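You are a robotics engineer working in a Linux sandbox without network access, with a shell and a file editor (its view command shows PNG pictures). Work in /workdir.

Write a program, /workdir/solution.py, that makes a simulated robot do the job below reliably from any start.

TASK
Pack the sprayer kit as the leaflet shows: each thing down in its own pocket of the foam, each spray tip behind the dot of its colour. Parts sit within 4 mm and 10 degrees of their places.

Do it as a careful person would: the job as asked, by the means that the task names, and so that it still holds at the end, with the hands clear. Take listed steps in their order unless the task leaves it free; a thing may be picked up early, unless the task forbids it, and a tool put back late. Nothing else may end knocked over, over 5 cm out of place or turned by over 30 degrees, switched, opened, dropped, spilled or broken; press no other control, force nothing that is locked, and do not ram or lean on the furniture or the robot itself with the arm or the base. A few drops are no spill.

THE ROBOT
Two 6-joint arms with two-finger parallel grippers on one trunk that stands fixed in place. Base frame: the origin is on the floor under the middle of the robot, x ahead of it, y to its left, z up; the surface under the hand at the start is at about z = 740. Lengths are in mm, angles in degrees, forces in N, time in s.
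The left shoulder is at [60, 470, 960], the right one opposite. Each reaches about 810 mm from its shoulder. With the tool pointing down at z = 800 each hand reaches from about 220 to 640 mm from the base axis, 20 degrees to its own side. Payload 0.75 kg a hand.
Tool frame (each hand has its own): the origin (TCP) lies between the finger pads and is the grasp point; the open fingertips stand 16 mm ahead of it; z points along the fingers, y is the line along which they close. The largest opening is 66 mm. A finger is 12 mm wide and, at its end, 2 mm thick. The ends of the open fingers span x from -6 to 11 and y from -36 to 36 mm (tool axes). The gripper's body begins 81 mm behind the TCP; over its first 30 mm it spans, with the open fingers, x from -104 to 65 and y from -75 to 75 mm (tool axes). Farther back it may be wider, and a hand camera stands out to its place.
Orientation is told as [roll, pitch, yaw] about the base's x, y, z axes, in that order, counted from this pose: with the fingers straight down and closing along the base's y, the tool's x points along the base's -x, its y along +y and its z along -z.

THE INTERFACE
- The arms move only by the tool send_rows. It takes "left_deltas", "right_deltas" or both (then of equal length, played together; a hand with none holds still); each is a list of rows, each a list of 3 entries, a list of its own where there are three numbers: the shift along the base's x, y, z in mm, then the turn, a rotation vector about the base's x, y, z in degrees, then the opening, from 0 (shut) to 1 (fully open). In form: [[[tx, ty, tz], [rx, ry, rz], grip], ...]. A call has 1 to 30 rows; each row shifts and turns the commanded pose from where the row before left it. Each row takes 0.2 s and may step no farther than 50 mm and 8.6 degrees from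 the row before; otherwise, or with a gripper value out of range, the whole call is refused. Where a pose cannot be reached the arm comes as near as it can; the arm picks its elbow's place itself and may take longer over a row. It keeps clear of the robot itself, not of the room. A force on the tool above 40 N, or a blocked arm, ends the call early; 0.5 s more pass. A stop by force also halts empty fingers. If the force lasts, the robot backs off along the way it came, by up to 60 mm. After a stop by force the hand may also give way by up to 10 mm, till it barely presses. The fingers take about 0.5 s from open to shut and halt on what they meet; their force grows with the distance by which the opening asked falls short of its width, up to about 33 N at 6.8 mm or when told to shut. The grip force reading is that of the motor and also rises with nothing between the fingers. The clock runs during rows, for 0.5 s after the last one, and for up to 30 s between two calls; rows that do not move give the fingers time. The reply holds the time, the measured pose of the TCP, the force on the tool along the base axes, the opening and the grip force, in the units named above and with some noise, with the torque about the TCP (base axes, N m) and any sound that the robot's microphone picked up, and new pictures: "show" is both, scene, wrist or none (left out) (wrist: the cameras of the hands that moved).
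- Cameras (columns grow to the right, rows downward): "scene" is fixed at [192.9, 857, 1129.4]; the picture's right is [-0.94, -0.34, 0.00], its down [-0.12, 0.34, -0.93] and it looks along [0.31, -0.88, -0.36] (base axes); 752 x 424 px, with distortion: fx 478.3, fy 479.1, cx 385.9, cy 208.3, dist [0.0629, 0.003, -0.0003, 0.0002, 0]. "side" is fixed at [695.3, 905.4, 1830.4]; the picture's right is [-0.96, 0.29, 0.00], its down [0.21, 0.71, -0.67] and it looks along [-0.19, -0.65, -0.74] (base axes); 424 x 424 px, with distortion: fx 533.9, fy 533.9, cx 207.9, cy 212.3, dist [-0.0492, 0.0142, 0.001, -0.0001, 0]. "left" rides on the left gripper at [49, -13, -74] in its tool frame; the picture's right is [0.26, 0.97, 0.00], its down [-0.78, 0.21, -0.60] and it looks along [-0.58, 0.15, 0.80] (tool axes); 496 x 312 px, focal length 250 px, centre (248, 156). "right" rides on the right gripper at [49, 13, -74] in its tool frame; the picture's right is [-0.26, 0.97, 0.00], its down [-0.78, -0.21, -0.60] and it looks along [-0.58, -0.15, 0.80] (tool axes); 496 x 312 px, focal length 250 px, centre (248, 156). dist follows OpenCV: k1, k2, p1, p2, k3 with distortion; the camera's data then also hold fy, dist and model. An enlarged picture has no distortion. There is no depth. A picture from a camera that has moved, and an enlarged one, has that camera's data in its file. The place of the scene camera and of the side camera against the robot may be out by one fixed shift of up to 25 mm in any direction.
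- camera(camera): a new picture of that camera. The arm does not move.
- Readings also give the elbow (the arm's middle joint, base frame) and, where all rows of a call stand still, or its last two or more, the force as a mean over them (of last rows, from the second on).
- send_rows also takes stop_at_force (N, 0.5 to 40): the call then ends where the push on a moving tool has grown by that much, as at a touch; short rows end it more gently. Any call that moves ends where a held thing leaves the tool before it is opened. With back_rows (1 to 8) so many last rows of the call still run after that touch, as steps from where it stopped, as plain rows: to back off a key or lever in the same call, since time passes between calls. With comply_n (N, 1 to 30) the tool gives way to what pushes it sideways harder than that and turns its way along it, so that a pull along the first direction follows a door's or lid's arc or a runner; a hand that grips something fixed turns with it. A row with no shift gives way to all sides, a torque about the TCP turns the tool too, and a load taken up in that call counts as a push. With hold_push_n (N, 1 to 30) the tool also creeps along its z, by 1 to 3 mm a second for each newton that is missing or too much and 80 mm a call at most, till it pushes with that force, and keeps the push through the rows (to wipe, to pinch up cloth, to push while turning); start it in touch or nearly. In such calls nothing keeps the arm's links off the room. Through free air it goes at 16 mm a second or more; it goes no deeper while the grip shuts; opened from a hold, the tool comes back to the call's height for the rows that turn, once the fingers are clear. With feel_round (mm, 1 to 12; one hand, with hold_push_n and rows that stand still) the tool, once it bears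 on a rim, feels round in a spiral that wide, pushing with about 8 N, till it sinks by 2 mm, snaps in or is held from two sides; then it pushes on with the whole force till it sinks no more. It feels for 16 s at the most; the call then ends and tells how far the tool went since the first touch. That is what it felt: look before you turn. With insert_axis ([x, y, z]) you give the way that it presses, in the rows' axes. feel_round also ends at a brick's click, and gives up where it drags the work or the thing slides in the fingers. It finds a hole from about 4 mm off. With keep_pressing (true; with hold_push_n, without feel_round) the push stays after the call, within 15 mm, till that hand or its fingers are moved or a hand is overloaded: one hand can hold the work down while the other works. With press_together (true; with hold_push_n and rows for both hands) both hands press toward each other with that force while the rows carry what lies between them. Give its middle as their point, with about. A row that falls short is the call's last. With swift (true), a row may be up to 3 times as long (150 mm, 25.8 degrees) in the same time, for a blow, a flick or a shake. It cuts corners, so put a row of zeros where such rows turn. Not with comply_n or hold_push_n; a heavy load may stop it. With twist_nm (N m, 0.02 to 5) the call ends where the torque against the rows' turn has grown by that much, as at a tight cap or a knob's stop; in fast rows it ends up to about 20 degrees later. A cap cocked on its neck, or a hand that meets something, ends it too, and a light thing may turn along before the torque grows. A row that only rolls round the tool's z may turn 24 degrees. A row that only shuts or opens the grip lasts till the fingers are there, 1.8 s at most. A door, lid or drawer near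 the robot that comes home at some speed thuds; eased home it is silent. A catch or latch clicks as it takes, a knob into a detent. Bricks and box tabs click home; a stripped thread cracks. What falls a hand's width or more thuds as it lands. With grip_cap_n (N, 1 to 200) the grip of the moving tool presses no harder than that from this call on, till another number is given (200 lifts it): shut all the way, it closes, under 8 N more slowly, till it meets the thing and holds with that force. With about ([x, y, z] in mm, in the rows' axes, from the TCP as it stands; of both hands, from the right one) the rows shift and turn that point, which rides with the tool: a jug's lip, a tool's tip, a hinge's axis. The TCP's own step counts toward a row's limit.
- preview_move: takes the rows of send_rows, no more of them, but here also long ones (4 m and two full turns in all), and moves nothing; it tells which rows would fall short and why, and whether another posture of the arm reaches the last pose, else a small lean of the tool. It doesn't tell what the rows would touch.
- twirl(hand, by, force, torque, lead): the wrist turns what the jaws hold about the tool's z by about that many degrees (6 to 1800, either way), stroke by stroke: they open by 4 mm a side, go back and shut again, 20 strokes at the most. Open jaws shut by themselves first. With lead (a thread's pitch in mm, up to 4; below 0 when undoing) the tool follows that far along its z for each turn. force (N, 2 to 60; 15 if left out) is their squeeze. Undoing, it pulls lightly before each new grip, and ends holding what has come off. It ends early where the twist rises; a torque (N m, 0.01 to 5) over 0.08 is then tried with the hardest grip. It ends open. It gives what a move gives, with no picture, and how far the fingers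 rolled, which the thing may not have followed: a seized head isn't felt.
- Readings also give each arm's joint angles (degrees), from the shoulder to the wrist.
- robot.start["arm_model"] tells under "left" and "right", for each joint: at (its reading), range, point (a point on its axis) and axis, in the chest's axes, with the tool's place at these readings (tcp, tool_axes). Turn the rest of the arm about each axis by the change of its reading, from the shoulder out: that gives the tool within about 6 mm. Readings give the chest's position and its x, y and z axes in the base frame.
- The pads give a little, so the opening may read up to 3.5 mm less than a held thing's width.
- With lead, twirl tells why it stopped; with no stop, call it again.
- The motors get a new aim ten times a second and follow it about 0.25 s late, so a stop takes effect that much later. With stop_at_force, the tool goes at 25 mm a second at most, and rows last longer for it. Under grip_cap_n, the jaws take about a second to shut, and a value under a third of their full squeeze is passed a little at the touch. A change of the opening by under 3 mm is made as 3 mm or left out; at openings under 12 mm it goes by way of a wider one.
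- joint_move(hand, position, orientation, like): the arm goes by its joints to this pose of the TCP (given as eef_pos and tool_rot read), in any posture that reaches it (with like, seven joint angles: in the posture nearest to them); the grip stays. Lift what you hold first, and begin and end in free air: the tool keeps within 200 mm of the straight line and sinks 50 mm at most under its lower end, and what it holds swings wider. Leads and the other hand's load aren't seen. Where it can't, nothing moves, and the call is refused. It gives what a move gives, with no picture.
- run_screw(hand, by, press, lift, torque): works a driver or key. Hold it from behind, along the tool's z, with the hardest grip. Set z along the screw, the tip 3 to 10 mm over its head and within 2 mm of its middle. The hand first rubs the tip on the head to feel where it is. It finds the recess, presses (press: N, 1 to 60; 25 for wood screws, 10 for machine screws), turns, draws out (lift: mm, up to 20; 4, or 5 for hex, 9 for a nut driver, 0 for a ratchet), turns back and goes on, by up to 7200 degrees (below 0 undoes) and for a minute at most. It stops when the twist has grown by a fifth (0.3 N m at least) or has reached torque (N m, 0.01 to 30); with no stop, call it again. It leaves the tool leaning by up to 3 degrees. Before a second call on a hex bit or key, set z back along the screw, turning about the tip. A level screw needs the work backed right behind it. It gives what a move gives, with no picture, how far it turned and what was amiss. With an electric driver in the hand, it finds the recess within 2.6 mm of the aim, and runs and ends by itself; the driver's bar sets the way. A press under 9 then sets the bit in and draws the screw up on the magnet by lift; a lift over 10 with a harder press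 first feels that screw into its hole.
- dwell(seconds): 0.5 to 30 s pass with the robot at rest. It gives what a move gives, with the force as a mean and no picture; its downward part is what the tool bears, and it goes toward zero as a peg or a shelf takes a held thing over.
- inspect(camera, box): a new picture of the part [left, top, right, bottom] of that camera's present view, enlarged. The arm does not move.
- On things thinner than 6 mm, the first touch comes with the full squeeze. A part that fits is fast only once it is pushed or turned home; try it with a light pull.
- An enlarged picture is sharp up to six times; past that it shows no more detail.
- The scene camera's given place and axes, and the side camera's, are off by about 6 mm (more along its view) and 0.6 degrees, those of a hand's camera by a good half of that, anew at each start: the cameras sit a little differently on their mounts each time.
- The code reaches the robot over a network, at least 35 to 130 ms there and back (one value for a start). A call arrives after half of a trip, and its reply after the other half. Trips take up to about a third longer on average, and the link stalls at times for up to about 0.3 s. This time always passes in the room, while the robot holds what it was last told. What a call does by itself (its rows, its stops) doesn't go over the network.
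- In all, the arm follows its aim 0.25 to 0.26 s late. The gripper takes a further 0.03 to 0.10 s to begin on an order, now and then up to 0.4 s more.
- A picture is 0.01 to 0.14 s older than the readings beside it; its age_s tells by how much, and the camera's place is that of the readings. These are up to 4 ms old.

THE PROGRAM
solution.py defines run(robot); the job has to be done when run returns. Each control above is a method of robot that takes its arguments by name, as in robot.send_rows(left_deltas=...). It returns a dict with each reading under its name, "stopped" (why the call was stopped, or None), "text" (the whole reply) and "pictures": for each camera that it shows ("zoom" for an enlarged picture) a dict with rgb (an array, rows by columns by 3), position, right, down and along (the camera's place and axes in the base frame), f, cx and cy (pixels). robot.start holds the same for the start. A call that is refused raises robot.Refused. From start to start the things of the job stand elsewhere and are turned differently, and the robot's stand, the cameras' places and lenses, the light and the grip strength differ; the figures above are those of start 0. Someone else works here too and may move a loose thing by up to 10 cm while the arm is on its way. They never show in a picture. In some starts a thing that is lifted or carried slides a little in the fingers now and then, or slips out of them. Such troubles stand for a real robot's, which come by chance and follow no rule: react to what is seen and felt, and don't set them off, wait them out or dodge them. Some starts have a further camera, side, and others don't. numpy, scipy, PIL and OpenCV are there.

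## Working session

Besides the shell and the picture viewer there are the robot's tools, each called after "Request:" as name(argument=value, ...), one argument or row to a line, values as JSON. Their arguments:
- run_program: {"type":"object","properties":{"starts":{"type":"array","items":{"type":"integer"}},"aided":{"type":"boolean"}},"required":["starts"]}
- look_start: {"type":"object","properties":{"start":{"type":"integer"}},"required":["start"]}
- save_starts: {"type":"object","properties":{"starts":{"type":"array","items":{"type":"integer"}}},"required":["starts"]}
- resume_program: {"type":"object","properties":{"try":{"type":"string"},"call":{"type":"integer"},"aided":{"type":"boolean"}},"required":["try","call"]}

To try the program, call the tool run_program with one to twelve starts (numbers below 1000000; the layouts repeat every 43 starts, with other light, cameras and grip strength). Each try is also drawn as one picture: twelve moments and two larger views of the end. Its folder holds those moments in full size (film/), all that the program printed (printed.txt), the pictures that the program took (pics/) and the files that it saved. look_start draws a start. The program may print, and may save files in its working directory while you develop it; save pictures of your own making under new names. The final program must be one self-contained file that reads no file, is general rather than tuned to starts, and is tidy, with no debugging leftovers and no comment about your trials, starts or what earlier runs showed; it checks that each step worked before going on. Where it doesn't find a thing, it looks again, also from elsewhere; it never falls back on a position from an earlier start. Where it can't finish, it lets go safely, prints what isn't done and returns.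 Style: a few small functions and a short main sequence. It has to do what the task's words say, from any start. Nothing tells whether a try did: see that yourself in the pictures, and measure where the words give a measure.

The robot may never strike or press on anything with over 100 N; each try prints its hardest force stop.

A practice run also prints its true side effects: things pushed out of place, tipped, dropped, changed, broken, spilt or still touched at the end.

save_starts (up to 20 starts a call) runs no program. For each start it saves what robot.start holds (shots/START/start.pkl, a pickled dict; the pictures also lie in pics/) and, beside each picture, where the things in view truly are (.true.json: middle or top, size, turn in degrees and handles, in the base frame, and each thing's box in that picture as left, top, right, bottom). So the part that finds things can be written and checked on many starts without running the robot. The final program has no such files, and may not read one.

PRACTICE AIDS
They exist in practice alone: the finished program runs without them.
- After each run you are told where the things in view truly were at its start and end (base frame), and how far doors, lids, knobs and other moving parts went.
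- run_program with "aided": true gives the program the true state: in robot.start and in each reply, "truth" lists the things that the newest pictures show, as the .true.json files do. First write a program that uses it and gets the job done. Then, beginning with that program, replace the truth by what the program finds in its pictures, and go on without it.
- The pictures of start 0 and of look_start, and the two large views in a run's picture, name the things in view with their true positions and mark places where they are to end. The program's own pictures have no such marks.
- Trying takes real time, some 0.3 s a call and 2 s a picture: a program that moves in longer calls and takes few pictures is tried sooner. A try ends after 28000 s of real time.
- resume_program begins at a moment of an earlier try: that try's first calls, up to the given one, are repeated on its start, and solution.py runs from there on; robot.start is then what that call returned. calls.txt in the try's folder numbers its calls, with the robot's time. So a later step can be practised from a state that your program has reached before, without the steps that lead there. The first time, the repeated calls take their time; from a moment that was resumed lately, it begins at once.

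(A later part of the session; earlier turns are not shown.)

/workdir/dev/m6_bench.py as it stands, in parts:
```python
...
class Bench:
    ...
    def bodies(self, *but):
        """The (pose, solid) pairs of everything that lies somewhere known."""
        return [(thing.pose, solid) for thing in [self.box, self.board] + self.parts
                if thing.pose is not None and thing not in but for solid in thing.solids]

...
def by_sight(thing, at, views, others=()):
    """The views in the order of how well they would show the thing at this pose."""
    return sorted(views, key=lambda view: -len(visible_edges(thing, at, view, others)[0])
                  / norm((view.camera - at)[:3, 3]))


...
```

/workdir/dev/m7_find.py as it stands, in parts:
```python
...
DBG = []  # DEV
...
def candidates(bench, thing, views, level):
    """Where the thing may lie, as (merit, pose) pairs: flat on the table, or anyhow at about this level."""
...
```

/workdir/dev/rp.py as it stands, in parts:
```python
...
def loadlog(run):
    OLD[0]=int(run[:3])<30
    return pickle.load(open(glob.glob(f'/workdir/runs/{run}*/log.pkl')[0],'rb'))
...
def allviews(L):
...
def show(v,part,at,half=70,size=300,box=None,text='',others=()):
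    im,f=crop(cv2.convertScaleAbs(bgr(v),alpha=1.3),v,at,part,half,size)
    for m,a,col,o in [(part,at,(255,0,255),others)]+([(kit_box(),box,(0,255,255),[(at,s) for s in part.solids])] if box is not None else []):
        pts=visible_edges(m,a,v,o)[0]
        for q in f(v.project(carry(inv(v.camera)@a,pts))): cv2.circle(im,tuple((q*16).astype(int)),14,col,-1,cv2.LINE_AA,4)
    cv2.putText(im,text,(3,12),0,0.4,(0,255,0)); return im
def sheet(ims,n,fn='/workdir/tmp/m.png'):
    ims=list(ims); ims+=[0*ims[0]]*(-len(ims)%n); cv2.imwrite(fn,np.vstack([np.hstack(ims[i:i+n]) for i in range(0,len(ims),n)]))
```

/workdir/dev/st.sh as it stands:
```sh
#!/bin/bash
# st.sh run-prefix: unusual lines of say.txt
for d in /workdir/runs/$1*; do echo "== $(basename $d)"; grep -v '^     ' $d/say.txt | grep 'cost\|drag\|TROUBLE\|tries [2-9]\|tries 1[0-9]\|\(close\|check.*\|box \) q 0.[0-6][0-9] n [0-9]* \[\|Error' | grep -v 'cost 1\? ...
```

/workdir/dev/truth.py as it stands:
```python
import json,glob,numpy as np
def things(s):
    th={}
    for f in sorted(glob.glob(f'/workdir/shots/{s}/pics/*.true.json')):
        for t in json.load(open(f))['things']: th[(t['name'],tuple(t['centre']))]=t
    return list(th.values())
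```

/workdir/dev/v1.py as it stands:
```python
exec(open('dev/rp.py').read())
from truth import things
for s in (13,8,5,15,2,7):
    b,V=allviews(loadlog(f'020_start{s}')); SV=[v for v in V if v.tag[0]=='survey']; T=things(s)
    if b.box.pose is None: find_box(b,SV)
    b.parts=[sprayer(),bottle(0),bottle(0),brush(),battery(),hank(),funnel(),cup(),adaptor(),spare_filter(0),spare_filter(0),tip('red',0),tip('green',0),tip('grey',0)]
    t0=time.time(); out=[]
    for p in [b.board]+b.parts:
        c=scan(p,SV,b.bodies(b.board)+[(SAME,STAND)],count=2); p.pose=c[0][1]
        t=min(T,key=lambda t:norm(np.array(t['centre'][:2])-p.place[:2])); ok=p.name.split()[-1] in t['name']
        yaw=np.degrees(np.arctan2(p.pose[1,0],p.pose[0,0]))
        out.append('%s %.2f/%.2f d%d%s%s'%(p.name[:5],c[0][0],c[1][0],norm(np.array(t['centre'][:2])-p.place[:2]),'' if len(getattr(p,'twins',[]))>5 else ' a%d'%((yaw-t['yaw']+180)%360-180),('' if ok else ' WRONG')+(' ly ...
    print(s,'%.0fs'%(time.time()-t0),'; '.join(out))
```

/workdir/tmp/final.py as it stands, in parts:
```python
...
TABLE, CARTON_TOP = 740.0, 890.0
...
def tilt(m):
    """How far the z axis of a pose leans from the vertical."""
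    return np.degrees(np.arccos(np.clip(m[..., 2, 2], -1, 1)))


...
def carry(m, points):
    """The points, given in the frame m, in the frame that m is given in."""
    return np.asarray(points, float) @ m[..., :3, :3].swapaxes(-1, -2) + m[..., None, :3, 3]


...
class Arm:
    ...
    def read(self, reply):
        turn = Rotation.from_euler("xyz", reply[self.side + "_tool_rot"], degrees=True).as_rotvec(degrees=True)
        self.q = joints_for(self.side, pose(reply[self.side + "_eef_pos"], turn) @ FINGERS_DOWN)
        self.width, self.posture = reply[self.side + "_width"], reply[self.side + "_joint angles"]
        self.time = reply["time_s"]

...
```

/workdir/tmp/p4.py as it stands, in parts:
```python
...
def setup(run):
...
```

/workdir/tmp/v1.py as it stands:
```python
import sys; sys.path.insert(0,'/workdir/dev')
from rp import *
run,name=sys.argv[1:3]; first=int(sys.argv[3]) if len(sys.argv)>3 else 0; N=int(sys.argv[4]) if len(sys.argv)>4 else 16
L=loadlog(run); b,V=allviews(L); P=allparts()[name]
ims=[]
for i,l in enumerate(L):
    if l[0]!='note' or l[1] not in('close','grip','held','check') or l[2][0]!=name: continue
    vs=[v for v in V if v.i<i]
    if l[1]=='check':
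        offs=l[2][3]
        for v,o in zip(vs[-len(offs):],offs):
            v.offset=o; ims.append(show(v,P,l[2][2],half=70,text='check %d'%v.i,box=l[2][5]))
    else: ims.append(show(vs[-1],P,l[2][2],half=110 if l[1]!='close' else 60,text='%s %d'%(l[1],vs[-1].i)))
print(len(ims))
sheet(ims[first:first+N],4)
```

```bash
cd /workdir; dev/st.sh 037_start216 | head -20; grep -n 'find filter\|check filter\|close' runs/037_start216/say.txt | tail -32 | cut -c1-170 | head -24; dev/st.sh 037_start224 | head -8; cat tmp/p5.py; cat tmp/q10.py
```

```text
== 037_start216
filter right cost 1015 total inf lean 40  None
drag [-80.  138.6   0. ] left cost 0 [-177.5 -104.2   65. ]
  close q 0.61 n 47 [ 0.2 -0.1 -0.3 -0.2 -2.3 -4.4 -1.5]
TROUBLE the filter needs a second look 
  check filter q 0.48 n 172 [ 1.   1.2 -2.7 -1.5 -2.4  0.2  0.8]
  check filter q 0.47 n 311 [ 1.3  0.5 -1.   5.4  0.2  0.4  0.7]
TROUBLE the filter does not lie as expected 
  check filter q 0.50 n 145 [ 0.3  0.3  0.1  5.8 -2.5 -0.   1.1]
  check filter q 0.52 n 340 [-0.6  0.   4.7 -6.4 -5.4  0.3  0. ]
TROUBLE the filter does not lie as expected 
filter left cost 519 total 562 lean 30 ('stop', array([288., 414., 740.]), 0) None
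TROUBLE there is no hold on the filter 
filter left cost 514 total 556 lean 33 ('stop', array([430., 536., 740.]), 0) None
TROUBLE there is no hold on the filter 
  check filter q 0.64 n 195 [-0.2  0.2 -0.3 -0.2 -4.3 -0.4  1.5]
filter left cost 513 total 556 lean 37 ('stop', array([276., 380., 740.]), 0) None
TROUBLE there is no hold on the filter 
  check filter q 0.69 n 145 [  0.4  -0.7   3.5   1.  -14.9  -0.7   0.2]
filter left cost 512 total 555 lean 32 ('stop', array([622., 412., 740.]), 0) None
151:  close q 0.97 n 115 [ 0.2 -0.2  0.5 -0.3  0.3 -0.2  0.1]
166:  close q 1.00 n 96 [ 0.5 -0.4  0.3  0.3  0.3 -0.7  0.1]
167:  close q 1.00 n 98 [ 0.1  0.1  0.4 -0.3 -0.1 -0.8  0.1]
183:  close q 1.00 n 97 [ 0.1 -0.   0.2  0.3  0.6 -0.1 -0.1]
184:  close q 1.00 n 98 [-0.2  0.3  0.3  0.3 -0.2 -0.8  0. ]
200:  close q 1.00 n 98 [ 0.2 -0.2  0.2  0.3  0.3 -0.4  0. ]
201:  close q 1.00 n 98 [ 0.2 -0.   0.5 -0.   0.1 -0.9  0. ]
217:  close q 1.00 n 105 [-0.1 -0.4  0.1  0.   0.   0.4  0. ]
218:  close q 1.00 n 78 [ 0.   0.7  0.   1.2  0.5  0.4 -0.1]
231:  check filter q 0.95 n 254 [-0.3 -0.7  0.2 -0.1  0.   0.2  0.1]
236:  close q 0.61 n 47 [ 0.2 -0.1 -0.3 -0.2 -2.3 -4.4 -1.5]
238:  find filter 0.25 (array([613.4, -37.6, 794.2]), 33) [0.25, 0.25, 0.24, 0.24, 0.21, 0.19]
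239:  check filter q 0.48 n 172 [ 1.   1.2 -2.7 -1.5 -2.4  0.2  0.8]
240:  check filter q 0.47 n 311 [ 1.3  0.5 -1.   5.4  0.2  0.4  0.7]
242:  find filter 0.30 (array([615.9, -37.7, 788.7]), 20) [0.3, 0.29, 0.2, 0.2, 0.2, 0.19]
243:  check filter q 0.50 n 145 [ 0.3  0.3  0.1  5.8 -2.5 -0.   1.1]
244:  check filter q 0.52 n 340 [-0.6  0.   4.7 -6.4 -5.4  0.3  0. ]
246:  find filter 0.30 (array([611.7,  94.8, 791.8]), 15) [0.3, 0.3, 0.27, 0.26, 0.22, 0.21]
247:  check filter q 0.71 n 268 [-0.3 -0.3  1.1  1.3 -6.4 -0.6  0.7]
250:  check filter q 0.77 n 274 [-3.3 -0.7  4.1 -4.5  0.5  0.3  1.4]
253:  check filter q 0.64 n 195 [-0.2  0.2 -0.3 -0.2 -4.3 -0.4  1.5]
256:  check filter q 0.69 n 145 [  0.4  -0.7   3.5   1.  -14.9  -0.7   0.2]
259:  check filter q 0.72 n 179 [ 4.5  1.2 -7.7 11.6  0.4  0.9 -1.9]
320:  check filter q 0.98 n 274 [ 0.6 -0.4 -0.1  0.7  0.6  0.   0.2]
== 037_start224
cable hank right cost 34 total 34 lean 5  None
brush left cost 4137 total inf lean 135  None
TROUBLE there is no hold on the brush 
brush left cost 4138 total inf lean 135  None
TROUBLE there is no hold on the brush 
brush left cost 4138 total inf lean 135  None
TROUBLE there is no hold on the brush 
exec(open('/workdir/tmp/p4.py').read().split("if __name__")[0])
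def setup2(run):
    b=setup(run); L=loadlog(run); b2,V=allviews(L)
    near=(abs(table_cells(10))<=[740,560]).all(2); b.clutter=np.where(near,TABLE+280,WALL)
    map_clutter(b,V[:24]); return b
def picture(b,k=4):
    c=np.clip((b.clutter-TABLE)/300*255,0,255).astype(np.uint8); im=cv2.applyColorMap(cv2.resize(c,None,fx=k,fy=k,interpolation=0),cv2.COLORMAP_JET)
    for pl,s in b.bodies():
        p=((carry(pl,s.points)[:,:2]-CORNER)/10*k)[:,::-1].astype(np.int32); cv2.polylines(im,[cv2.convexHull(p)],True,(255,255,255),1)
    return np.ascontiguousarray(im[::-1,::-1])
if __name__=='__main__':
    ims=[]
    for r in sys.argv[1:]:
        b=setup2(r); ims.append(picture(b))
        if r.endswith('53'): print((b.clutter[61:70,48:64]-TABLE).astype(int))
        print(r,plan(b),flush=True)
    sheet(ims,2)
exec(open('/workdir/tmp/p4.py').read().split("if __name__")[0])
def state_at(run,name,k=0):
    L=loadlog(run); b=setup(run)
    n=[l[2] for l in L if l[0]=='note' and l[1]=='check' and l[2][0]==name][k]; b.box.pose=n[5]
    for p,s in zip(b.parts,n[4]):
        p.pose=s
        if s is not None and np.allclose(s,n[1]): part=p
    part.pose=n[2]; return b,part
if __name__=='__main__':
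    b,p=state_at(sys.argv[1],sys.argv[2],int(sys.argv[3])); print(p.pose.round(2))
    t=b.terrain(p); h=Holds(b.arms,p,p.pose); c0=h.costs.copy(); h.among(t,GRASP_ROOM); t0=Terrain(np.full((90,170),TABLE),[])
    for a,g,w in sorted(np.ndindex(c0.shape),key=lambda k:c0[k])[:16]:
        T=h.tools[g,w]; print(a,g,w,p.grips[g].width,'dir',T[:3,2],'y',T[:3,1],'free %.0f total %.0f'%(c0[a,g,w],h.costs[a,g,w]),t.depth(carry(T,finger_skin(p.grips[g].width+12))).round(),t.depth(carry(T,HAND_SKIN)).round(),t0.depth(carry(T,HAND_SKIN)).round())
    print(route(b,p)[0],[q.name for q in [in_the_way(b,p)] if q])
```

```bash
cd /workdir && cat tmp/p4.py; grep 'find brush' runs/037_start224/say.txt; python3 tmp/v1.py 037_start216 filter 12 12
```

```text
exec(open('/workdir/dev/rp.py').read())
def setup(run):
    L=loadlog(run); b=Bench(Replay(L))
    for l in L:
        if l[0]=='note' and l[1]=='cal':
            for a,o in zip(b.arms,l[2][0]): a.offsets,a.lens,a.foot=o
            b.box.pose=l[2][1]
        if l[0]=='note' and l[1]=='found': f=l[2]; break
    b.parts=[sprayer(),bottle(-12),bottle(50),hank(),battery(),brush(),adaptor(),cup(),funnel(),tip('grey',154),tip('green',124),tip('red',94),spare_filter(105),spare_filter(145)]
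    for t,p in zip([b.board]+b.parts,f[0]): t.pose=p
    b.clutter,b.bare=f[1:]
    return b
def plan(b):
    t0=time.process_time(); out=[]
    for p in b.parts:
        o=p.name.split()[-1][:5]+':'
        if p.pose is None: out.append(o+'LOST'); continue
        for k in range(6):
            cost,c,p.stop=route(b,p)
            nb=in_the_way(b,p)
            if nb:
                c2,w,st=route(b,nb,make_way_for=p); o+='(%.0f)ASIDE %s %.0f/%.0f '%(cost,nb.name,w.cost,c2)
                if st is None: o+='NOSTOP'; break
                nb.pose=st; continue
            sh=helpful_shift(b,p,cost)
            if sh.any(): o+='DRAG%s '%sh[:2].round(); b.move_box(pose(sh)@b.box.pose); continue
            if c.cost>=HOPELESS: o+='FAIL'; break
            o+='%s%.0f/%.0f '%(c.arm.side[0],c.cost,tilt(c.start@c.grip.tool@FINGERS_DOWN))
            if p.stop is None: break
            p.pose=p.stop; o+="@%.0f,%.0f "%(carry(p.pose,p.points)[:,2].min()-TABLE,tilt(p.pose))
        p.pose=b.box.pose@p.seat
        if c.cost>25 or 'DRAG' in o or 'ASIDE' in o or o.count('/')>2: out.append(o)
    return ' '.join(out)+' cpu %.0f'%(time.process_time()-t0)
if __name__=='__main__':
    for r in sys.argv[1:]: print(r,plan(setup(r)),flush=True)
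  find brush 0.41 (array([331. , 488.9, 746.1]), 90) [0.41, 0.29, 0.21, 0.2, 0.17, 0.17]
69
```

```bash
cd /workdir && python3 tmp/v1.py 037_start216 filter 8 16
```

```text
69
```

View /workdir/tmp/m.png

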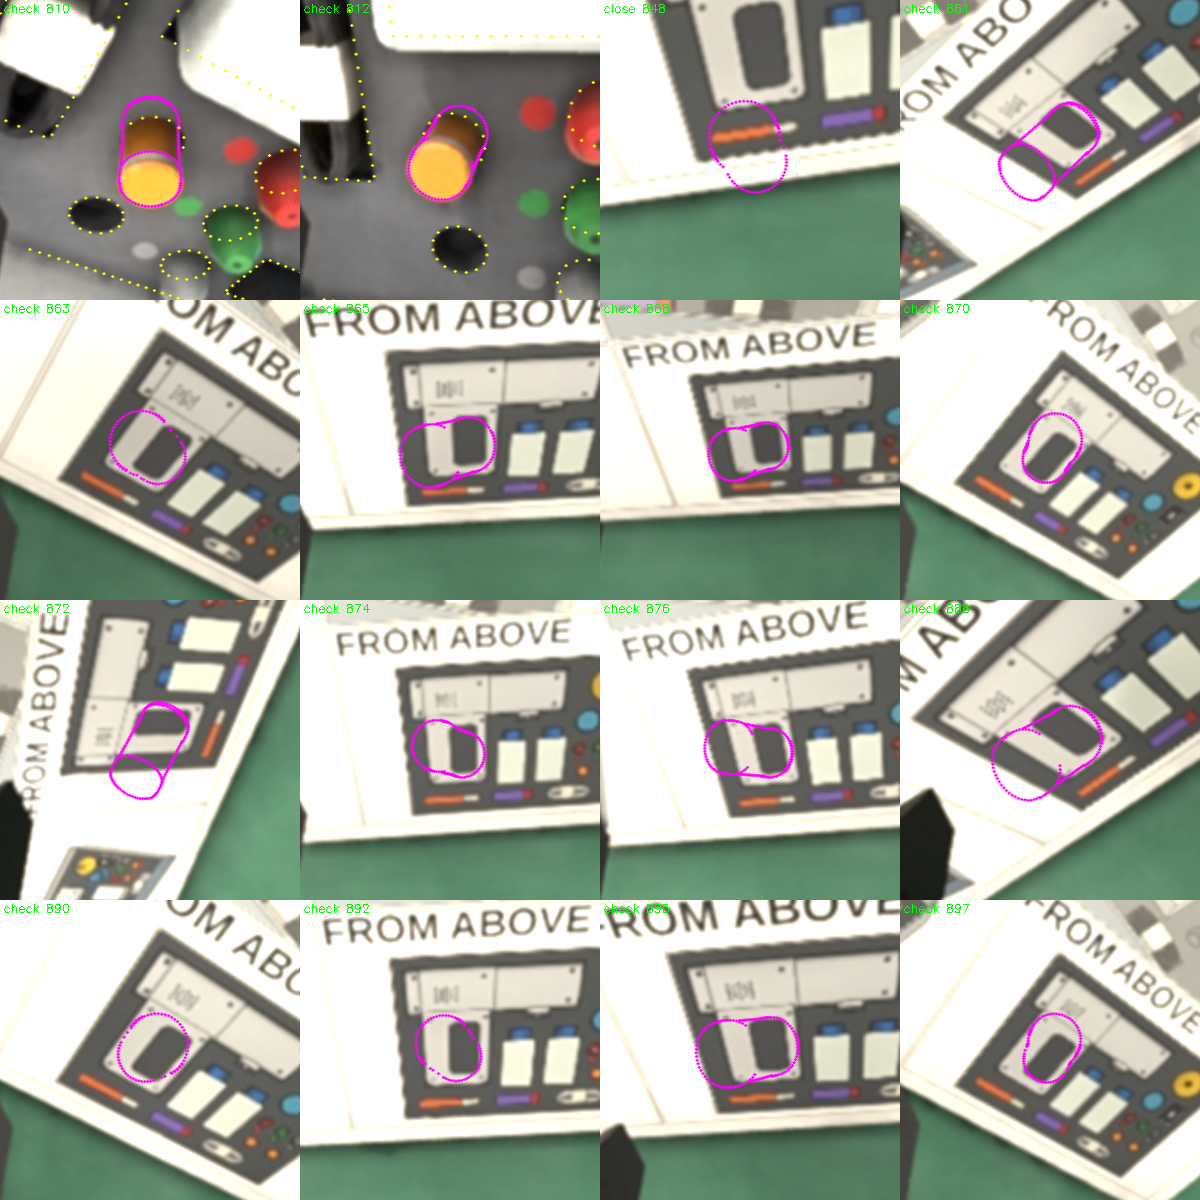

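```bash
cd /workdir && grep 'find' runs/037_start216/say.txt | head -15 | cut -c1-150; cat tmp/f4.py; cat > tmp/n1.py <<'E'
"n1.py run name [k]: candidates of the initial find"
exec(open('/workdir/tmp/p4.py').read().split("if __name__")[0])
run,name=sys.argv[1:3]; k=int(sys.argv[3]) if len(sys.argv)>3 else 0
L=loadlog(run); b=setup(run); b2,V=allviews(L); views=V[:24]
i,n=[(i,l[2]) for i,l in enumerate(L) if l[0]=='note' and l[1]=='find' and l[2][0]==name][k]
for p,s in zip(b.parts,n[3]): p.pose=s
part=b.parts[n[6]]; part.pose=None
views=[v for v in V if v.i<i][-n[2]:] if n[2]!=24 or k>1 else views
ims=[]
for (m,at) in candidates(b,part,views,TABLE):
    print('%.2f'%m,carry(at,[part.middle])[0],round(tilt(at)),np.round(DBG[-1],2))
    if m>0.15: ims+=[show(v,part,at,half=35 if part.radius<30 else 60,size=200,text='%.2f'%m) for v in by_sight(part,at,views,b.bodies(part))[:4]]
sheet(ims[:24],8)
E
python3 tmp/n1.py 037_start216 filter 1
```

```text
  find board 0.92 (array([ 264.7, -295. ,  744. ]), 0) [0.92, 0.92, 0.19, 0.19, 0.09, 0.09]
  find sprayer 0.65 (array([447.7, 347.2, 764.2]), 3) [0.65, 0.02, 0.02, 0.01, 0.01, 0.0]
  find bottle 0.76 (array([410.1, 297. , 762.2]), 0) [0.76, 0.71, 0.18, 0.15, 0.09, 0.09]
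  find bottle 0.73 (array([287.4, 263.6, 762.2]), 0) [0.73, 0.16, 0.09, 0.09, 0.05, 0.05]
  find brush 0.62 (array([396.3, 520.4, 748.1]), 0) [0.62, 0.46, 0.29, 0.2, 0.05, 0.05]
  find cable hank 0.63 (array([290.7, 363.2, 749.1]), 0) [0.63, 0.63, 0.36, 0.33, 0.26, 0.26]
  find battery 0.79 (array([ 244.7, -514.8,  749. ]), 0) [0.79, 0.49, 0.02, 0.01, 0.0, 0.0]
  find funnel 0.79 (array([ 514. , -232.1,  762. ]), 0) [0.79, 0.78, 0.33, 0.31, 0.3, 0.2]
  find adaptor 0.78 (array([ 479.2, -462.8,  761. ]), 0) [0.78, 0.78, 0.12, 0.12, 0.05, 0.05]
  find cup 0.52 (array([ 543.8, -327.9,  761. ]), 0) [0.52, 0.52, 0.15, 0.13, 0.07, 0.07]
  find filter 0.68 (array([ 443.2, -335.7,  756. ]), 0) [0.68, 0.68, 0.67, 0.67, 0.63, 0.63]
  find filter 0.39 (array([603.9, -35.3, 756. ]), 0) [0.39, 0.37, 0.22, 0.22, 0.12, 0.1]
  find grey tip 0.57 (array([ 398.6, -227.6,  755.4]), 0) [0.57, 0.57, 0.13, 0.13, 0.09, 0.09]
  find green tip 0.46 (array([ 441.2, -223.3,  755.4]), 0) [0.46, 0.46, 0.46, 0.46, 0.46, 0.45]
  find red tip 0.61 (array([ 415.8, -273.7,  755.4]), 0) [0.61, 0.61, 0.61, 0.6, 0.58, 0.58]
"initial find on logged surveys vs truth"
exec(open('/workdir/dev/rp.py').read())
from truth import things
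def say(*a):
    global LAST; LAST=a
for run in sys.argv[1:]:
    s=int(run.split('start')[1])%43
    L=loadlog(run); b,V=allviews(L)
    ical=[i for i,l in enumerate(L) if l[0]=='note' and l[1]=='cal'][0]
    sv=[v for v in V if v.i<ical][:24]
    map_clutter(b,sv); map_table(b,sv); T=things(s); t0=time.process_time()
    b.parts=[sprayer(), bottle(-12), bottle(50), hank(), battery(), brush(), adaptor(), cup(), funnel(),tip('grey',154),tip('green',124),tip('red',94), spare_filter(105), spare_filter(145)]
    tb=[t for t in T if 'box' in t['name'] or 'case' in t['name']][0]; G=pose((*tb['centre'][:2],TABLE),(0,0,tb['yaw']))@inv(b.box.pose)
    if abs(turn_of(G)[2])>90: G=pose((*tb['centre'][:2],TABLE),(0,0,tb['yaw']+180))@inv(b.box.pose)
    print('==',run,len(sv),turn_of(G)[2].round(1))
    for p in [b.board]+sorted(b.parts,key=lambda p:-p.radius):
        F=list(candidates(b,p,sv,TABLE)); m,p.pose=max(F,key=lambda f:f[0]); ok=True; LAST=[0,0,m,0,np.sort([f[0] for f in F])[::-1][:4]]
        far=max([0]+[f[0] for f in F if norm(carry(f[1],[p.middle])[0]-p.place)>15]); oth=max([0]+[f[0] for f in F if norm(carry(f[1],[p.middle])[0]-p.place)<=15 and abs(tilt(f[1])-tilt(p.pose))>30])
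        if max(far,oth)>0.6*m: print(p.name,'best %.2f far %.2f other rest %.2f'%(m,far,oth))
        if not ok: print('%-11s NOT FOUND'%p.name,LAST[2],LAST[4]); continue
        key=p.name.split()[-1]
        c=[t for t in T if key in t['name']]
        if key=='tip': c=[t for t in c if p.name.split()[0] in t['name']] or c
        tt=min(c,key=lambda t:norm(np.array(t['centre'][:2])-carry(G,[p.place])[0][:2]))
        yaw=np.degrees(np.arctan2(p.pose[1,0],p.pose[0,0])); dy=(yaw-tt['yaw']+180)%360-180
        bad=norm((carry(G,[p.place])[0]-tt['centre'])[:2])>6 or abs(tt['tilt']-tilt(p.pose))>20 or (key in('sprayer','bottle','battery','brush') and abs(dy)>10) or float(LAST[2])<0.4
        if bad or os.environ.get('ALL'): print('%-11s'%p.name,'err',(carry(G,[p.place])[0]-tt['centre']).round(1),'tilt',tt['tilt'],'%.0f'%tilt(p.pose),'dyaw %.0f'%dy,LAST[4],'<<<' if bad else '')
    print('cpu %.0f'%(time.process_time()-t0),flush=True)
0.65 [ 251.63 -333.41  764.  ] 0 [  0.84 296.     0.92   1.  ]
0.65 [ 251.67 -333.42  764.  ] 0 [  0.84 304.     0.92   1.  ]
0.64 [ 251.65 -333.43  764.  ] 0 [  0.84 295.     0.91   1.  ]
0.65 [ 251.66 -333.42  764.  ] 0 [  0.84 298.     0.92   1.  ]
0.12 [ 255.35 -326.24  764.  ] 0 [  0.37 140.     0.88   1.  ]
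0.15 [ 255.41 -326.14  764.  ] 0 [  0.41 156.     0.88   1.  ]
0.16 [ 252.61 -331.67  756.99] 90 [  0.54 324.     0.67   1.  ]
0.16 [ 252.59 -331.67  756.99] 90 [  0.53 322.     0.67   1.  ]
0.13 [ 254.89 -327.89  757.  ] 90 [  0.51 306.     0.62   1.  ]
0.14 [ 254.9  -327.89  757.  ] 90 [  0.51 307.     0.62   1.  ]
0.09 [ 250.86 -338.63  757.  ] 90 [  0.41 239.     0.65   1.  ]
0.09 [ 250.84 -338.62  757.  ] 90 [  0.41 238.     0.65   1.  ]
```

```bash
cd /workdir && grep -B1 -A1 'check brush' runs/037_start224/say.txt | head -12 | cut -c1-150; python3 tmp/n1.py 037_start224 brush 0; cp tmp/m.png tmp/m1.png;  python3 tmp/v1.py 037_start224 brush 0 8; python3 -c "
import cv2,numpy as np
a,b=cv2.imread('tmp/m1.png'),cv2.imread('tmp/m.png'); w=max(a.shape[1],b.shape[1]); cv2.imwrite('tmp/m.png',np.vstack([np.pad(x,((0,0),(0,w-x.shape[1]),(0,0))) for x in (a,b)]))"
```

```text
  rivals [287. 140. 382.]
  check brush q 0.95 n 438 [ 0.7 -1.3  0.5 -5.5  4.6 -0.2  0.1]
brush left cost 4137 total inf lean 135  None
--
  rivals [375. 120. 211.]
  check brush q 0.94 n 433 [-0.1 -0.  -0.1 -0.3  0.3  0.1  0.1]
brush left cost 4138 total inf lean 135  None
--
  rivals [379. 144. 270.]
  check brush q 0.95 n 437 [ 0.2 -0.1  0.1 -0.2  0.2 -0.   0.1]
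brush left cost 4138 total inf lean 135  None
--
0.29 [331.38 487.5  748.08] 0 [  0.63 388.     0.73   1.  ]
0.20 [330.67 486.84 748.08] 0 [  0.69 430.     0.43   1.  ]
0.14 [296.04  65.71 748.07] 0 [  0.54 153.     0.47   1.  ]
0.00 [295.63  62.76 748.08] 0 [  0.57 146.     0.     1.  ]
0.02 [ 395.17 -420.61  748.05] 0 [  0.3 162.    0.2   1. ]
0.00 [ 391.06 -418.65  748.06] 0 [  0.3 163.    0.    1. ]
0.41 [331.02 488.89 746.12] 90 [  0.81 480.     0.74   1.  ]
0.21 [331.23 488.41 746.12] 90 [  0.76 461.     0.43   1.  ]
0.06 [292.6   59.09 746.12] 90 [  0.4  118.     0.45   1.  ]
0.00 [291.36  60.34 746.11] 90 [  0.38 105.     0.     1.  ]
0.02 [ 399.95 -417.6   746.1 ] 90 [  0.33 186.     0.18   1.  ]
0.00 [ 390.92 -413.07  746.08] 90 [  0.24 137.     0.     1.  ]
0.17 [ 308.15 -335.14  793.05] 90 [  0.59 315.     0.58   1.  ]
0.17 [ 308.11 -335.15  793.05] 90 [  0.59 312.     0.58   1.  ]
0.09 [ 507.68 -349.    785.05] 90 [  0.51 323.     0.42   1.  ]
0.10 [ 507.68 -348.99  785.05] 90 [  0.52 324.     0.42   1.  ]
0.04 [314.32 502.38 785.05] 90 [  0.37 237.     0.31   1.  ]
0.04 [314.07 502.57 785.05] 90 [  0.37 237.     0.31   1.  ]
48
```

View /workdir/tmp/m.png

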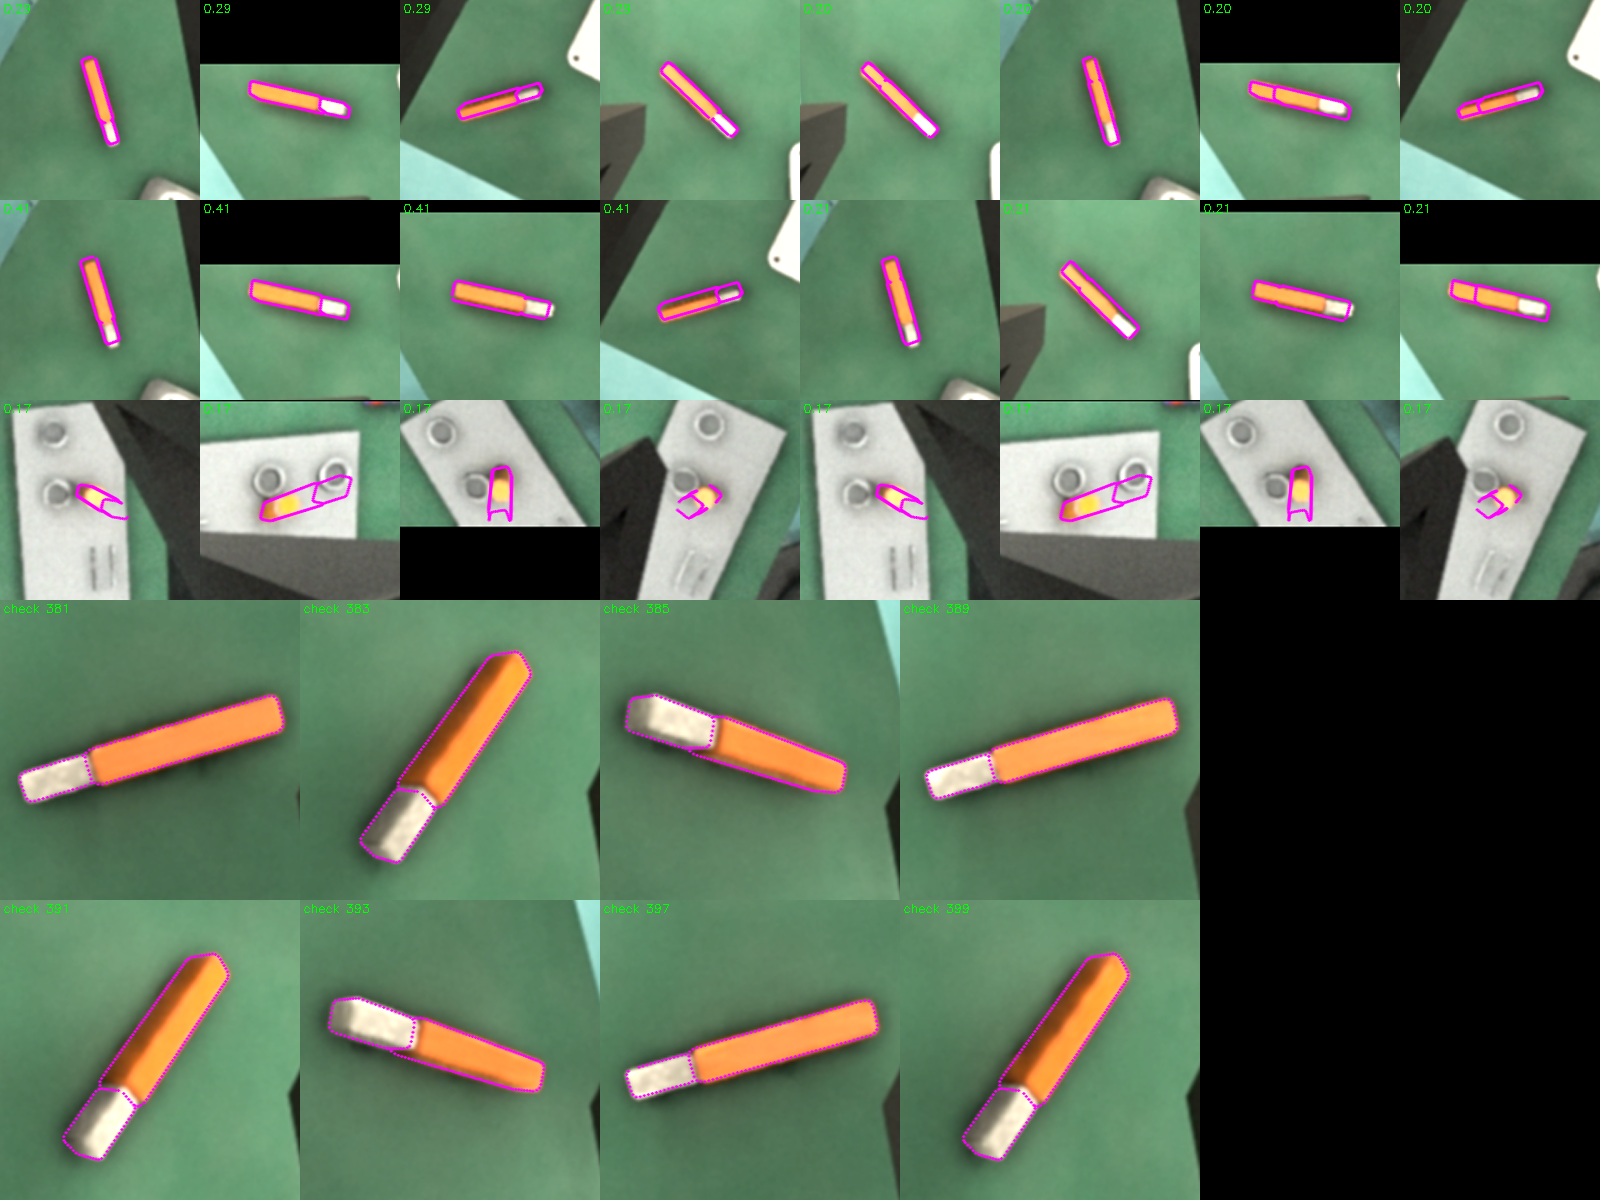

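```bash
cd /workdir && sed -n '/^adaptor/,/^cup/p' runs/037_start217/say.txt | grep -v '^     \|  box \|held' | cut -c1-160 | head -40; grep 'find adaptor' runs/037_start217/say.txt | head -1; python3 tmp/v1.py 037_start217 adaptor 0 16
```

```text
adaptor right cost 5 total 5 lean 20  None
  close q 0.99 n 113 [-0.7  0.5 -0.3  0.7  0.5 -1.7 -0. ]
  close q 0.99 n 105 [-0.5  0.  -0.8  0.   1.3  0.9 -0.3]
  grip 25.0/25.8 q 1.00 n 70 [-0.  -1.8  0.  -0.1  0.   0.5 -0. ] [-1.1 -1.4  0.9]
  tries 1 spare 0.3
  rivals [3. 1. 0. 0.]
  check adaptor q 0.68 n 45 [-5.4 -4.9 13.3 16.3 17.1 -2.9 -1.7]
  rivals [5. 3. 2. 2.]
  check adaptor q 0.62 n 81 [ 1.4 -9.2 12.5  5.3  0.6 -0.8 -1.7]
adaptor right cost 3 total 3 lean 20  None
  close q 0.82 n 18 [-0.9 -3.7 -0.   0.  -0.   1.6 -0.3]
  close q 0.77 n 17 [ 1.8  0.5 -0.1 -0.1  0.  -2.8 -1.9]
TROUBLE the right arm was stopped: stopped in row 1 (right hand): the force on the tool passed its limit at 40 N (the readings are from after the stop); the com
  rivals [3. 2. 2. 2.]
  check adaptor q 0.64 n 53 [ 2.1  1.8 -0.1 -5.   3.3 -1.2 -1.4]
  rivals [6. 3. 3. 3.]
  check adaptor q 0.62 n 101 [ 1.4  5.   3.7 15.9  0.9  1.4  0. ]
adaptor right cost 3 total 3 lean 4  None
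  close q 0.82 n 18 [  3.7 -17.   -0.1   0.2   0.    0.4  -1.5]
  close q 0.91 n 20 [ 0.  -1.3 -0.1  0.   0.   0.4 -1.9]
TROUBLE something is in the way of the right hand 
  rivals [5. 2. 2. 2.]
  check adaptor q 0.67 n 69 [-5.3  7.9 -2.1 12.  -2.8 -1.4 -0.7]
  rivals [2. 5. 2. 1.]
  check adaptor q 0.86 n 60 [ 0.2  2.9  0.6  1.8 11.9 -1.2  0.6]
adaptor right cost 71 total 152 lean 29 ('stop', array([ 511.1, -482.5,  752.9]), 90) None
  close q 1.00 n 29 [ 1.5 -3.2  0.1  0.1  0.   0.5  0. ]
  close q 0.94 n 29 [13.3 -1.6  0.3 -0.2  0.1  0.1  0.1]
  grip 48.8/40.0 q 0.60 n 12 [ 0.1  3.6  0.  -0.  -0.  -0.4  0.2] [ 0.1  2.8 -4.1]
TROUBLE the adaptor is not properly between the fingers 
  find adaptor 0.17 (array([ 732. , -242.4,  761. ]), 0) [0.17, 0.17, 0.07, 0.07, 0.07, 0.06]
  find adaptor 0.15 (array([ 284.8, -205.1,  807.2]), 22) [0.15, 0.15, 0.15, 0.13, 0.11, 0.1]
TROUBLE the adaptor is not to be seen 
  find adaptor 0.16 (array([ 731.4, -243.3,  761.1]), 0) [0.16, 0.16, 0.07, 0.05, 0.05, 0.04]
  find adaptor 0.13 (array([ 282.8, -253.3,  783. ]), 93) [0.13, 0.1, 0.1, 0.1, 0.08, 0.08]
TROUBLE the adaptor is not to be seen 
  find adaptor 0.09 (array([ 516.3, -186. ,  836.4]), 106) [0.09, 0.08, 0.06, 0.06, 0.06, 0.05]
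  find adaptor 0.13 (array([ 281.4, -287.6,  819.7]), 80) [0.13, 0.12, 0.06, 0.04, 0.03, 0.03]
TROUBLE the adaptor is not to be seen 
  find adaptor 0.17 (array([ 731. , -243.1,  761. ]), 0) [0.17, 0.17, 0.05, 0.05, 0.05, 0.05]
  find adaptor 0.73 (array([ 602. , -187.3,  761. ]), 0) [0.73, 0.72, 0.25, 0.22, 0.03, 0.03]
61
```

View /workdir/tmp/m.png

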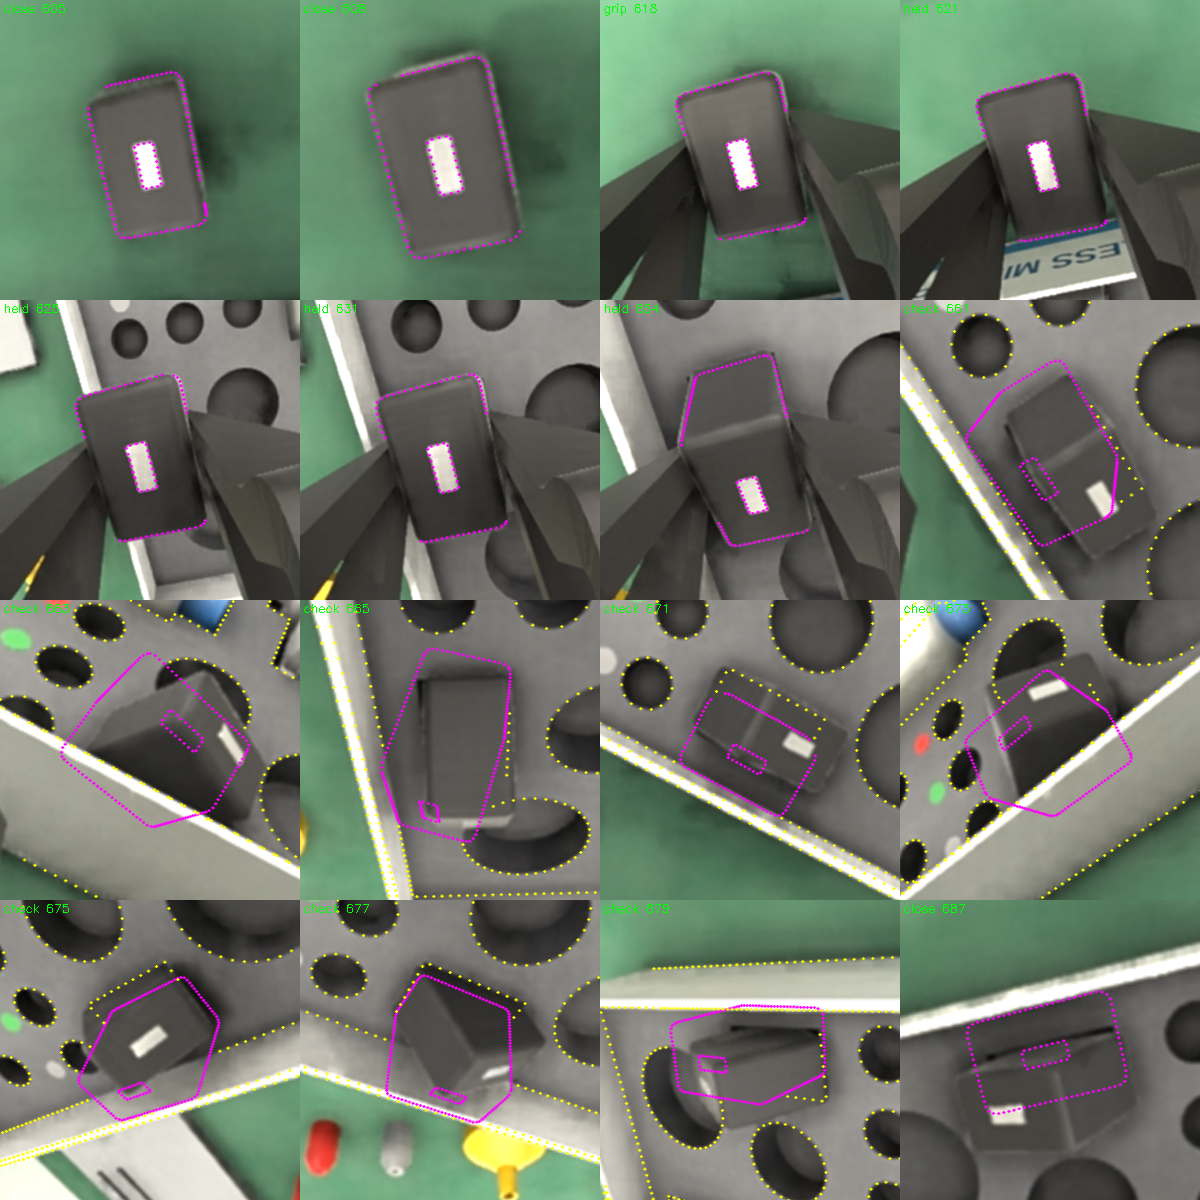

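```bash
cd /workdir && sed -n '/^adaptor/,/tries/p' runs/037_start217/say.txt | head -12 | cut -c1-420; echo; grep -h -B1 'check adaptor' runs/03[1367]*/say.txt | grep -v '^--' | paste - - | awk '{$1="";print}' | cut -c1-110 | head -40
```

```text
adaptor right cost 5 total 5 lean 20  None
  close q 0.99 n 113 [-0.7  0.5 -0.3  0.7  0.5 -1.7 -0. ]
  close q 0.99 n 105 [-0.5  0.  -0.8  0.   1.3  0.9 -0.3]
  grip 25.0/25.8 q 1.00 n 70 [-0.  -1.8  0.  -0.1  0.   0.5 -0. ] [-1.1 -1.4  0.9]
  held q 1.00 n 53 | q 1.00 n 53 [ 0.2  0.1 -0.4  0.2  1.7  0.5 -0. ] True
  held q 1.00 n 31 | q 1.00 n 32 [ 0.   0.1  0.  -0.9  2.2 -0.1  0.1] False
  box  q 0.99 n 200 [-0.2 -0.6 -0.   0.   0.  -0.1 -0. ]
  held q 1.00 n 22 | q 1.00 n 22 [ 0.2  0.1 -0.2  0.   3.2  0.2  0.1] False
  box  q 1.00 n 184 [ 0.3  0.3 -0.2 -0.1 -0.1 -0.  -0. ]
     (-0.2 -0.3 -31.7)(-0.0 -0.1 -30.1)(0.3 0.0 -27.2)(1.0 0.3 -24.5)(1.1 0.0 -22.5)(1.1 0.4 -20.0)(0.7 0.0 -18.1)(0.7 -0.1 -17.8)(0.5 -0.1 -17.8)(-0.2 -0.3 -17.3)(-0.8 -0.5 -16.5)(-1.9 -0.6 -15.8)(-3.1 -0.5 -14.4)(-4.2 -0.5 -12.5)(-4.9 -0.5 -10.8)(-5.2 -0.5 -10.2)(-5.0 -0.4 -9.7)(-4.4 0.2 -10.0)(-4.2 0.4 -9.5) [-3.9  0.3 -8.1] [-1.4  3.6  0.6]
  held q 0.32 n 7 | q 1.00 n 22 [-6.8  0.4  1.   0.4 26.5 -0.4  0.4] False
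  tries 1 spare 0.3

 [7. 0. 0. 0.] check adaptor q 1.00 n 66 [-0.3 -0.8 0. 0.5 -1.4 0.8 0.4]
 [8. 0. 0. 2.] check adaptor q 1.00 n 75 [ 0.9 -0.5 0.1 -0.7 1.2 -0.7 0.4]
 [7. 0. 0. 0.] check adaptor q 1.00 n 66 [ 0.1 -0.7 0.4 -1. -0.6 0.4 0.4]
 [7. 0. 0. 0.] check adaptor q 1.00 n 66 [ 0.4 0.5 -0.4 0.3 -0.6 0.1 0.5]
 [7. 0. 0. 0.] check adaptor q 1.00 n 66 [-1.2 0.2 0.3 0.8 0. 0.1 0.2]
 [7. 1. 1. 1.] check adaptor q 0.99 n 75 [ 0.1 -0.2 -0.2 -0.7 0.3 0.1 0.2]
 [227. 91. 175. 95.] check adaptor q 0.95 n 354 [ 1.3 1.6 0. -0.3 0.5 -0.2 0. ]
 [7. 0. 0. 0.] check adaptor q 1.00 n 66 [-0.6 -0.8 0.3 -1. -1.1 0.4 0.1]
 [7. 0. 0. 0.] check adaptor q 1.00 n 66 [-0.3 0.3 0.1 1.2 0.8 -0.3 0.1]
 [7. 0. 0. 0.] check adaptor q 1.00 n 66 [-1.7 1. 0.3 -0.3 1.7 -0.4 0.4]
 [7. 0. 0. 0.] check adaptor q 1.00 n 66 [ 0.7 -1.5 0.1 1.4 -0.9 2. 0.3]
 [7. 0. 0. 0.] check adaptor q 1.00 n 66 [ 0.6 0.6 0.1 -1.1 -1.4 -0.1 0.3]
 [7. 1. 0. 1.] check adaptor q 0.95 n 70 [-0.1 0.3 0.1 0.5 0.5 -0.2 0.3]
 [7. 0. 0. 0.] check adaptor q 1.00 n 66 [ 0.4 -0.7 0.2 -1.5 -1.2 0.2 0.3]
 [7. 0. 0. 0.] check adaptor q 1.00 n 66 [-0.1 0.4 -0.1 0.9 0.5 -0.1 0.2]
 [7. 0. 0. 0.] check adaptor q 1.00 n 66 [-1. 0.7 0.1 0.7 0.6 -1. 0.4]
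 [7. 0. 0. 1.] check adaptor q 1.00 n 71 [ 1.6 -1. 0. -1.9 -0.7 0.2 0.5]
 [7. 0. 0. 0.] check adaptor q 1.00 n 66 [ 0.7 -1.2 0.2 -0.9 0.4 -0.1 0.2]
 [7. 0. 0. 0.] check adaptor q 1.00 n 66 [ 0.1 0.6 -0. 1.8 -0.7 -0.3 0.2]
 [259. 108. 203. 104.] check adaptor q 0.93 n 369 [ 0.8 0.5 -0.3 0.1 0.6 -0.1 0. ]
 [7. 0. 0. 0.] check adaptor q 1.00 n 66 [-0.2 -1. 0.3 -0.4 -0.2 0.6 0.1]
 [7. 0. 0. 0.] check adaptor q 1.00 n 66 [ 0.2 0.2 -0.1 0.8 -0.6 0. 0.1]
 [7. 0. 0. 0.] check adaptor q 1.00 n 66 [ 1.2 -0.7 0.2 -0.5 -0.3 -0.6 0.3]
 [7. 0. 0. 0.] check adaptor q 1.00 n 66 [-0. -0.2 -0. -0.5 0.4 0.6 0.3]
 [7. 0. 0. 0.] check adaptor q 1.00 n 66 [-0.3 -1.3 0.3 -0.7 -1.7 0.2 0.2]
 [7. 0. 0. 0.] check adaptor q 1.00 n 66 [-0.6 0.3 0.1 1.2 1.7 0. 0.3]
 [7. 0. 0. 1.] check adaptor q 1.00 n 66 [ 1.6 0.8 0.2 -0.8 -1.2 -0.1 0.1]
 [7. 0. 0. 0.] check adaptor q 1.00 n 72 [-0.3 -0.2 0.3 -0.1 0.8 -0. 0.2]
 [7. 0. 0. 0.] check adaptor q 1.00 n 66 [-0.5 -0.3 0.1 -0.8 1.5 -0.2 0.3]
 [7. 0. 0. 1.] check adaptor q 1.00 n 66 [ 1.3 -0.3 0.1 3. -0.6 0.4 0.4]
 [3. 1. 0. 0.] check adaptor q 0.68 n 45 [-5.4 -4.9 13.3 16.3 17.1 -2.9 -1.7]
 [5. 3. 2. 2.] check adaptor q 0.62 n 81 [ 1.4 -9.2 12.5 5.3 0.6 -0.8 -1.7]
 [3. 2. 2. 2.] check adaptor q 0.64 n 53 [ 2.1 1.8 -0.1 -5. 3.3 -1.2 -1.4]
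 [6. 3. 3. 3.] check adaptor q 0.62 n 101 [ 1.4 5. 3.7 15.9 0.9 1.4 0. ]
 [5. 2. 2. 2.] check adaptor q 0.67 n 69 [-5.3 7.9 -2.1 12. -2.8 -1.4 -0.7]
 [2. 5. 2. 1.] check adaptor q 0.86 n 60 [ 0.2 2.9 0.6 1.8 11.9 -1.2 0.6]
 [7. 1. 3. 3.] check adaptor q 0.88 n 61 [ 0.4 -0.5 8.3 -19.7 -0.2 0.5 -1.8]
 [13. 5. 5. 4.] check adaptor q 0.95 n 56 [-0.2 1.3 -5. -4.1 0. -0.2 0.4]
 [6. 8. 9. 9.] check adaptor q 0.93 n 101 [ 0.1 1.2 -1.1 -0.1 0.1 0.2 0.1]
 [10. 8. 8. 10.] check adaptor q 0.94 n 103 [ 0.3 -0.5 0.7 1.1 0.2 -0.2 0. ]
```

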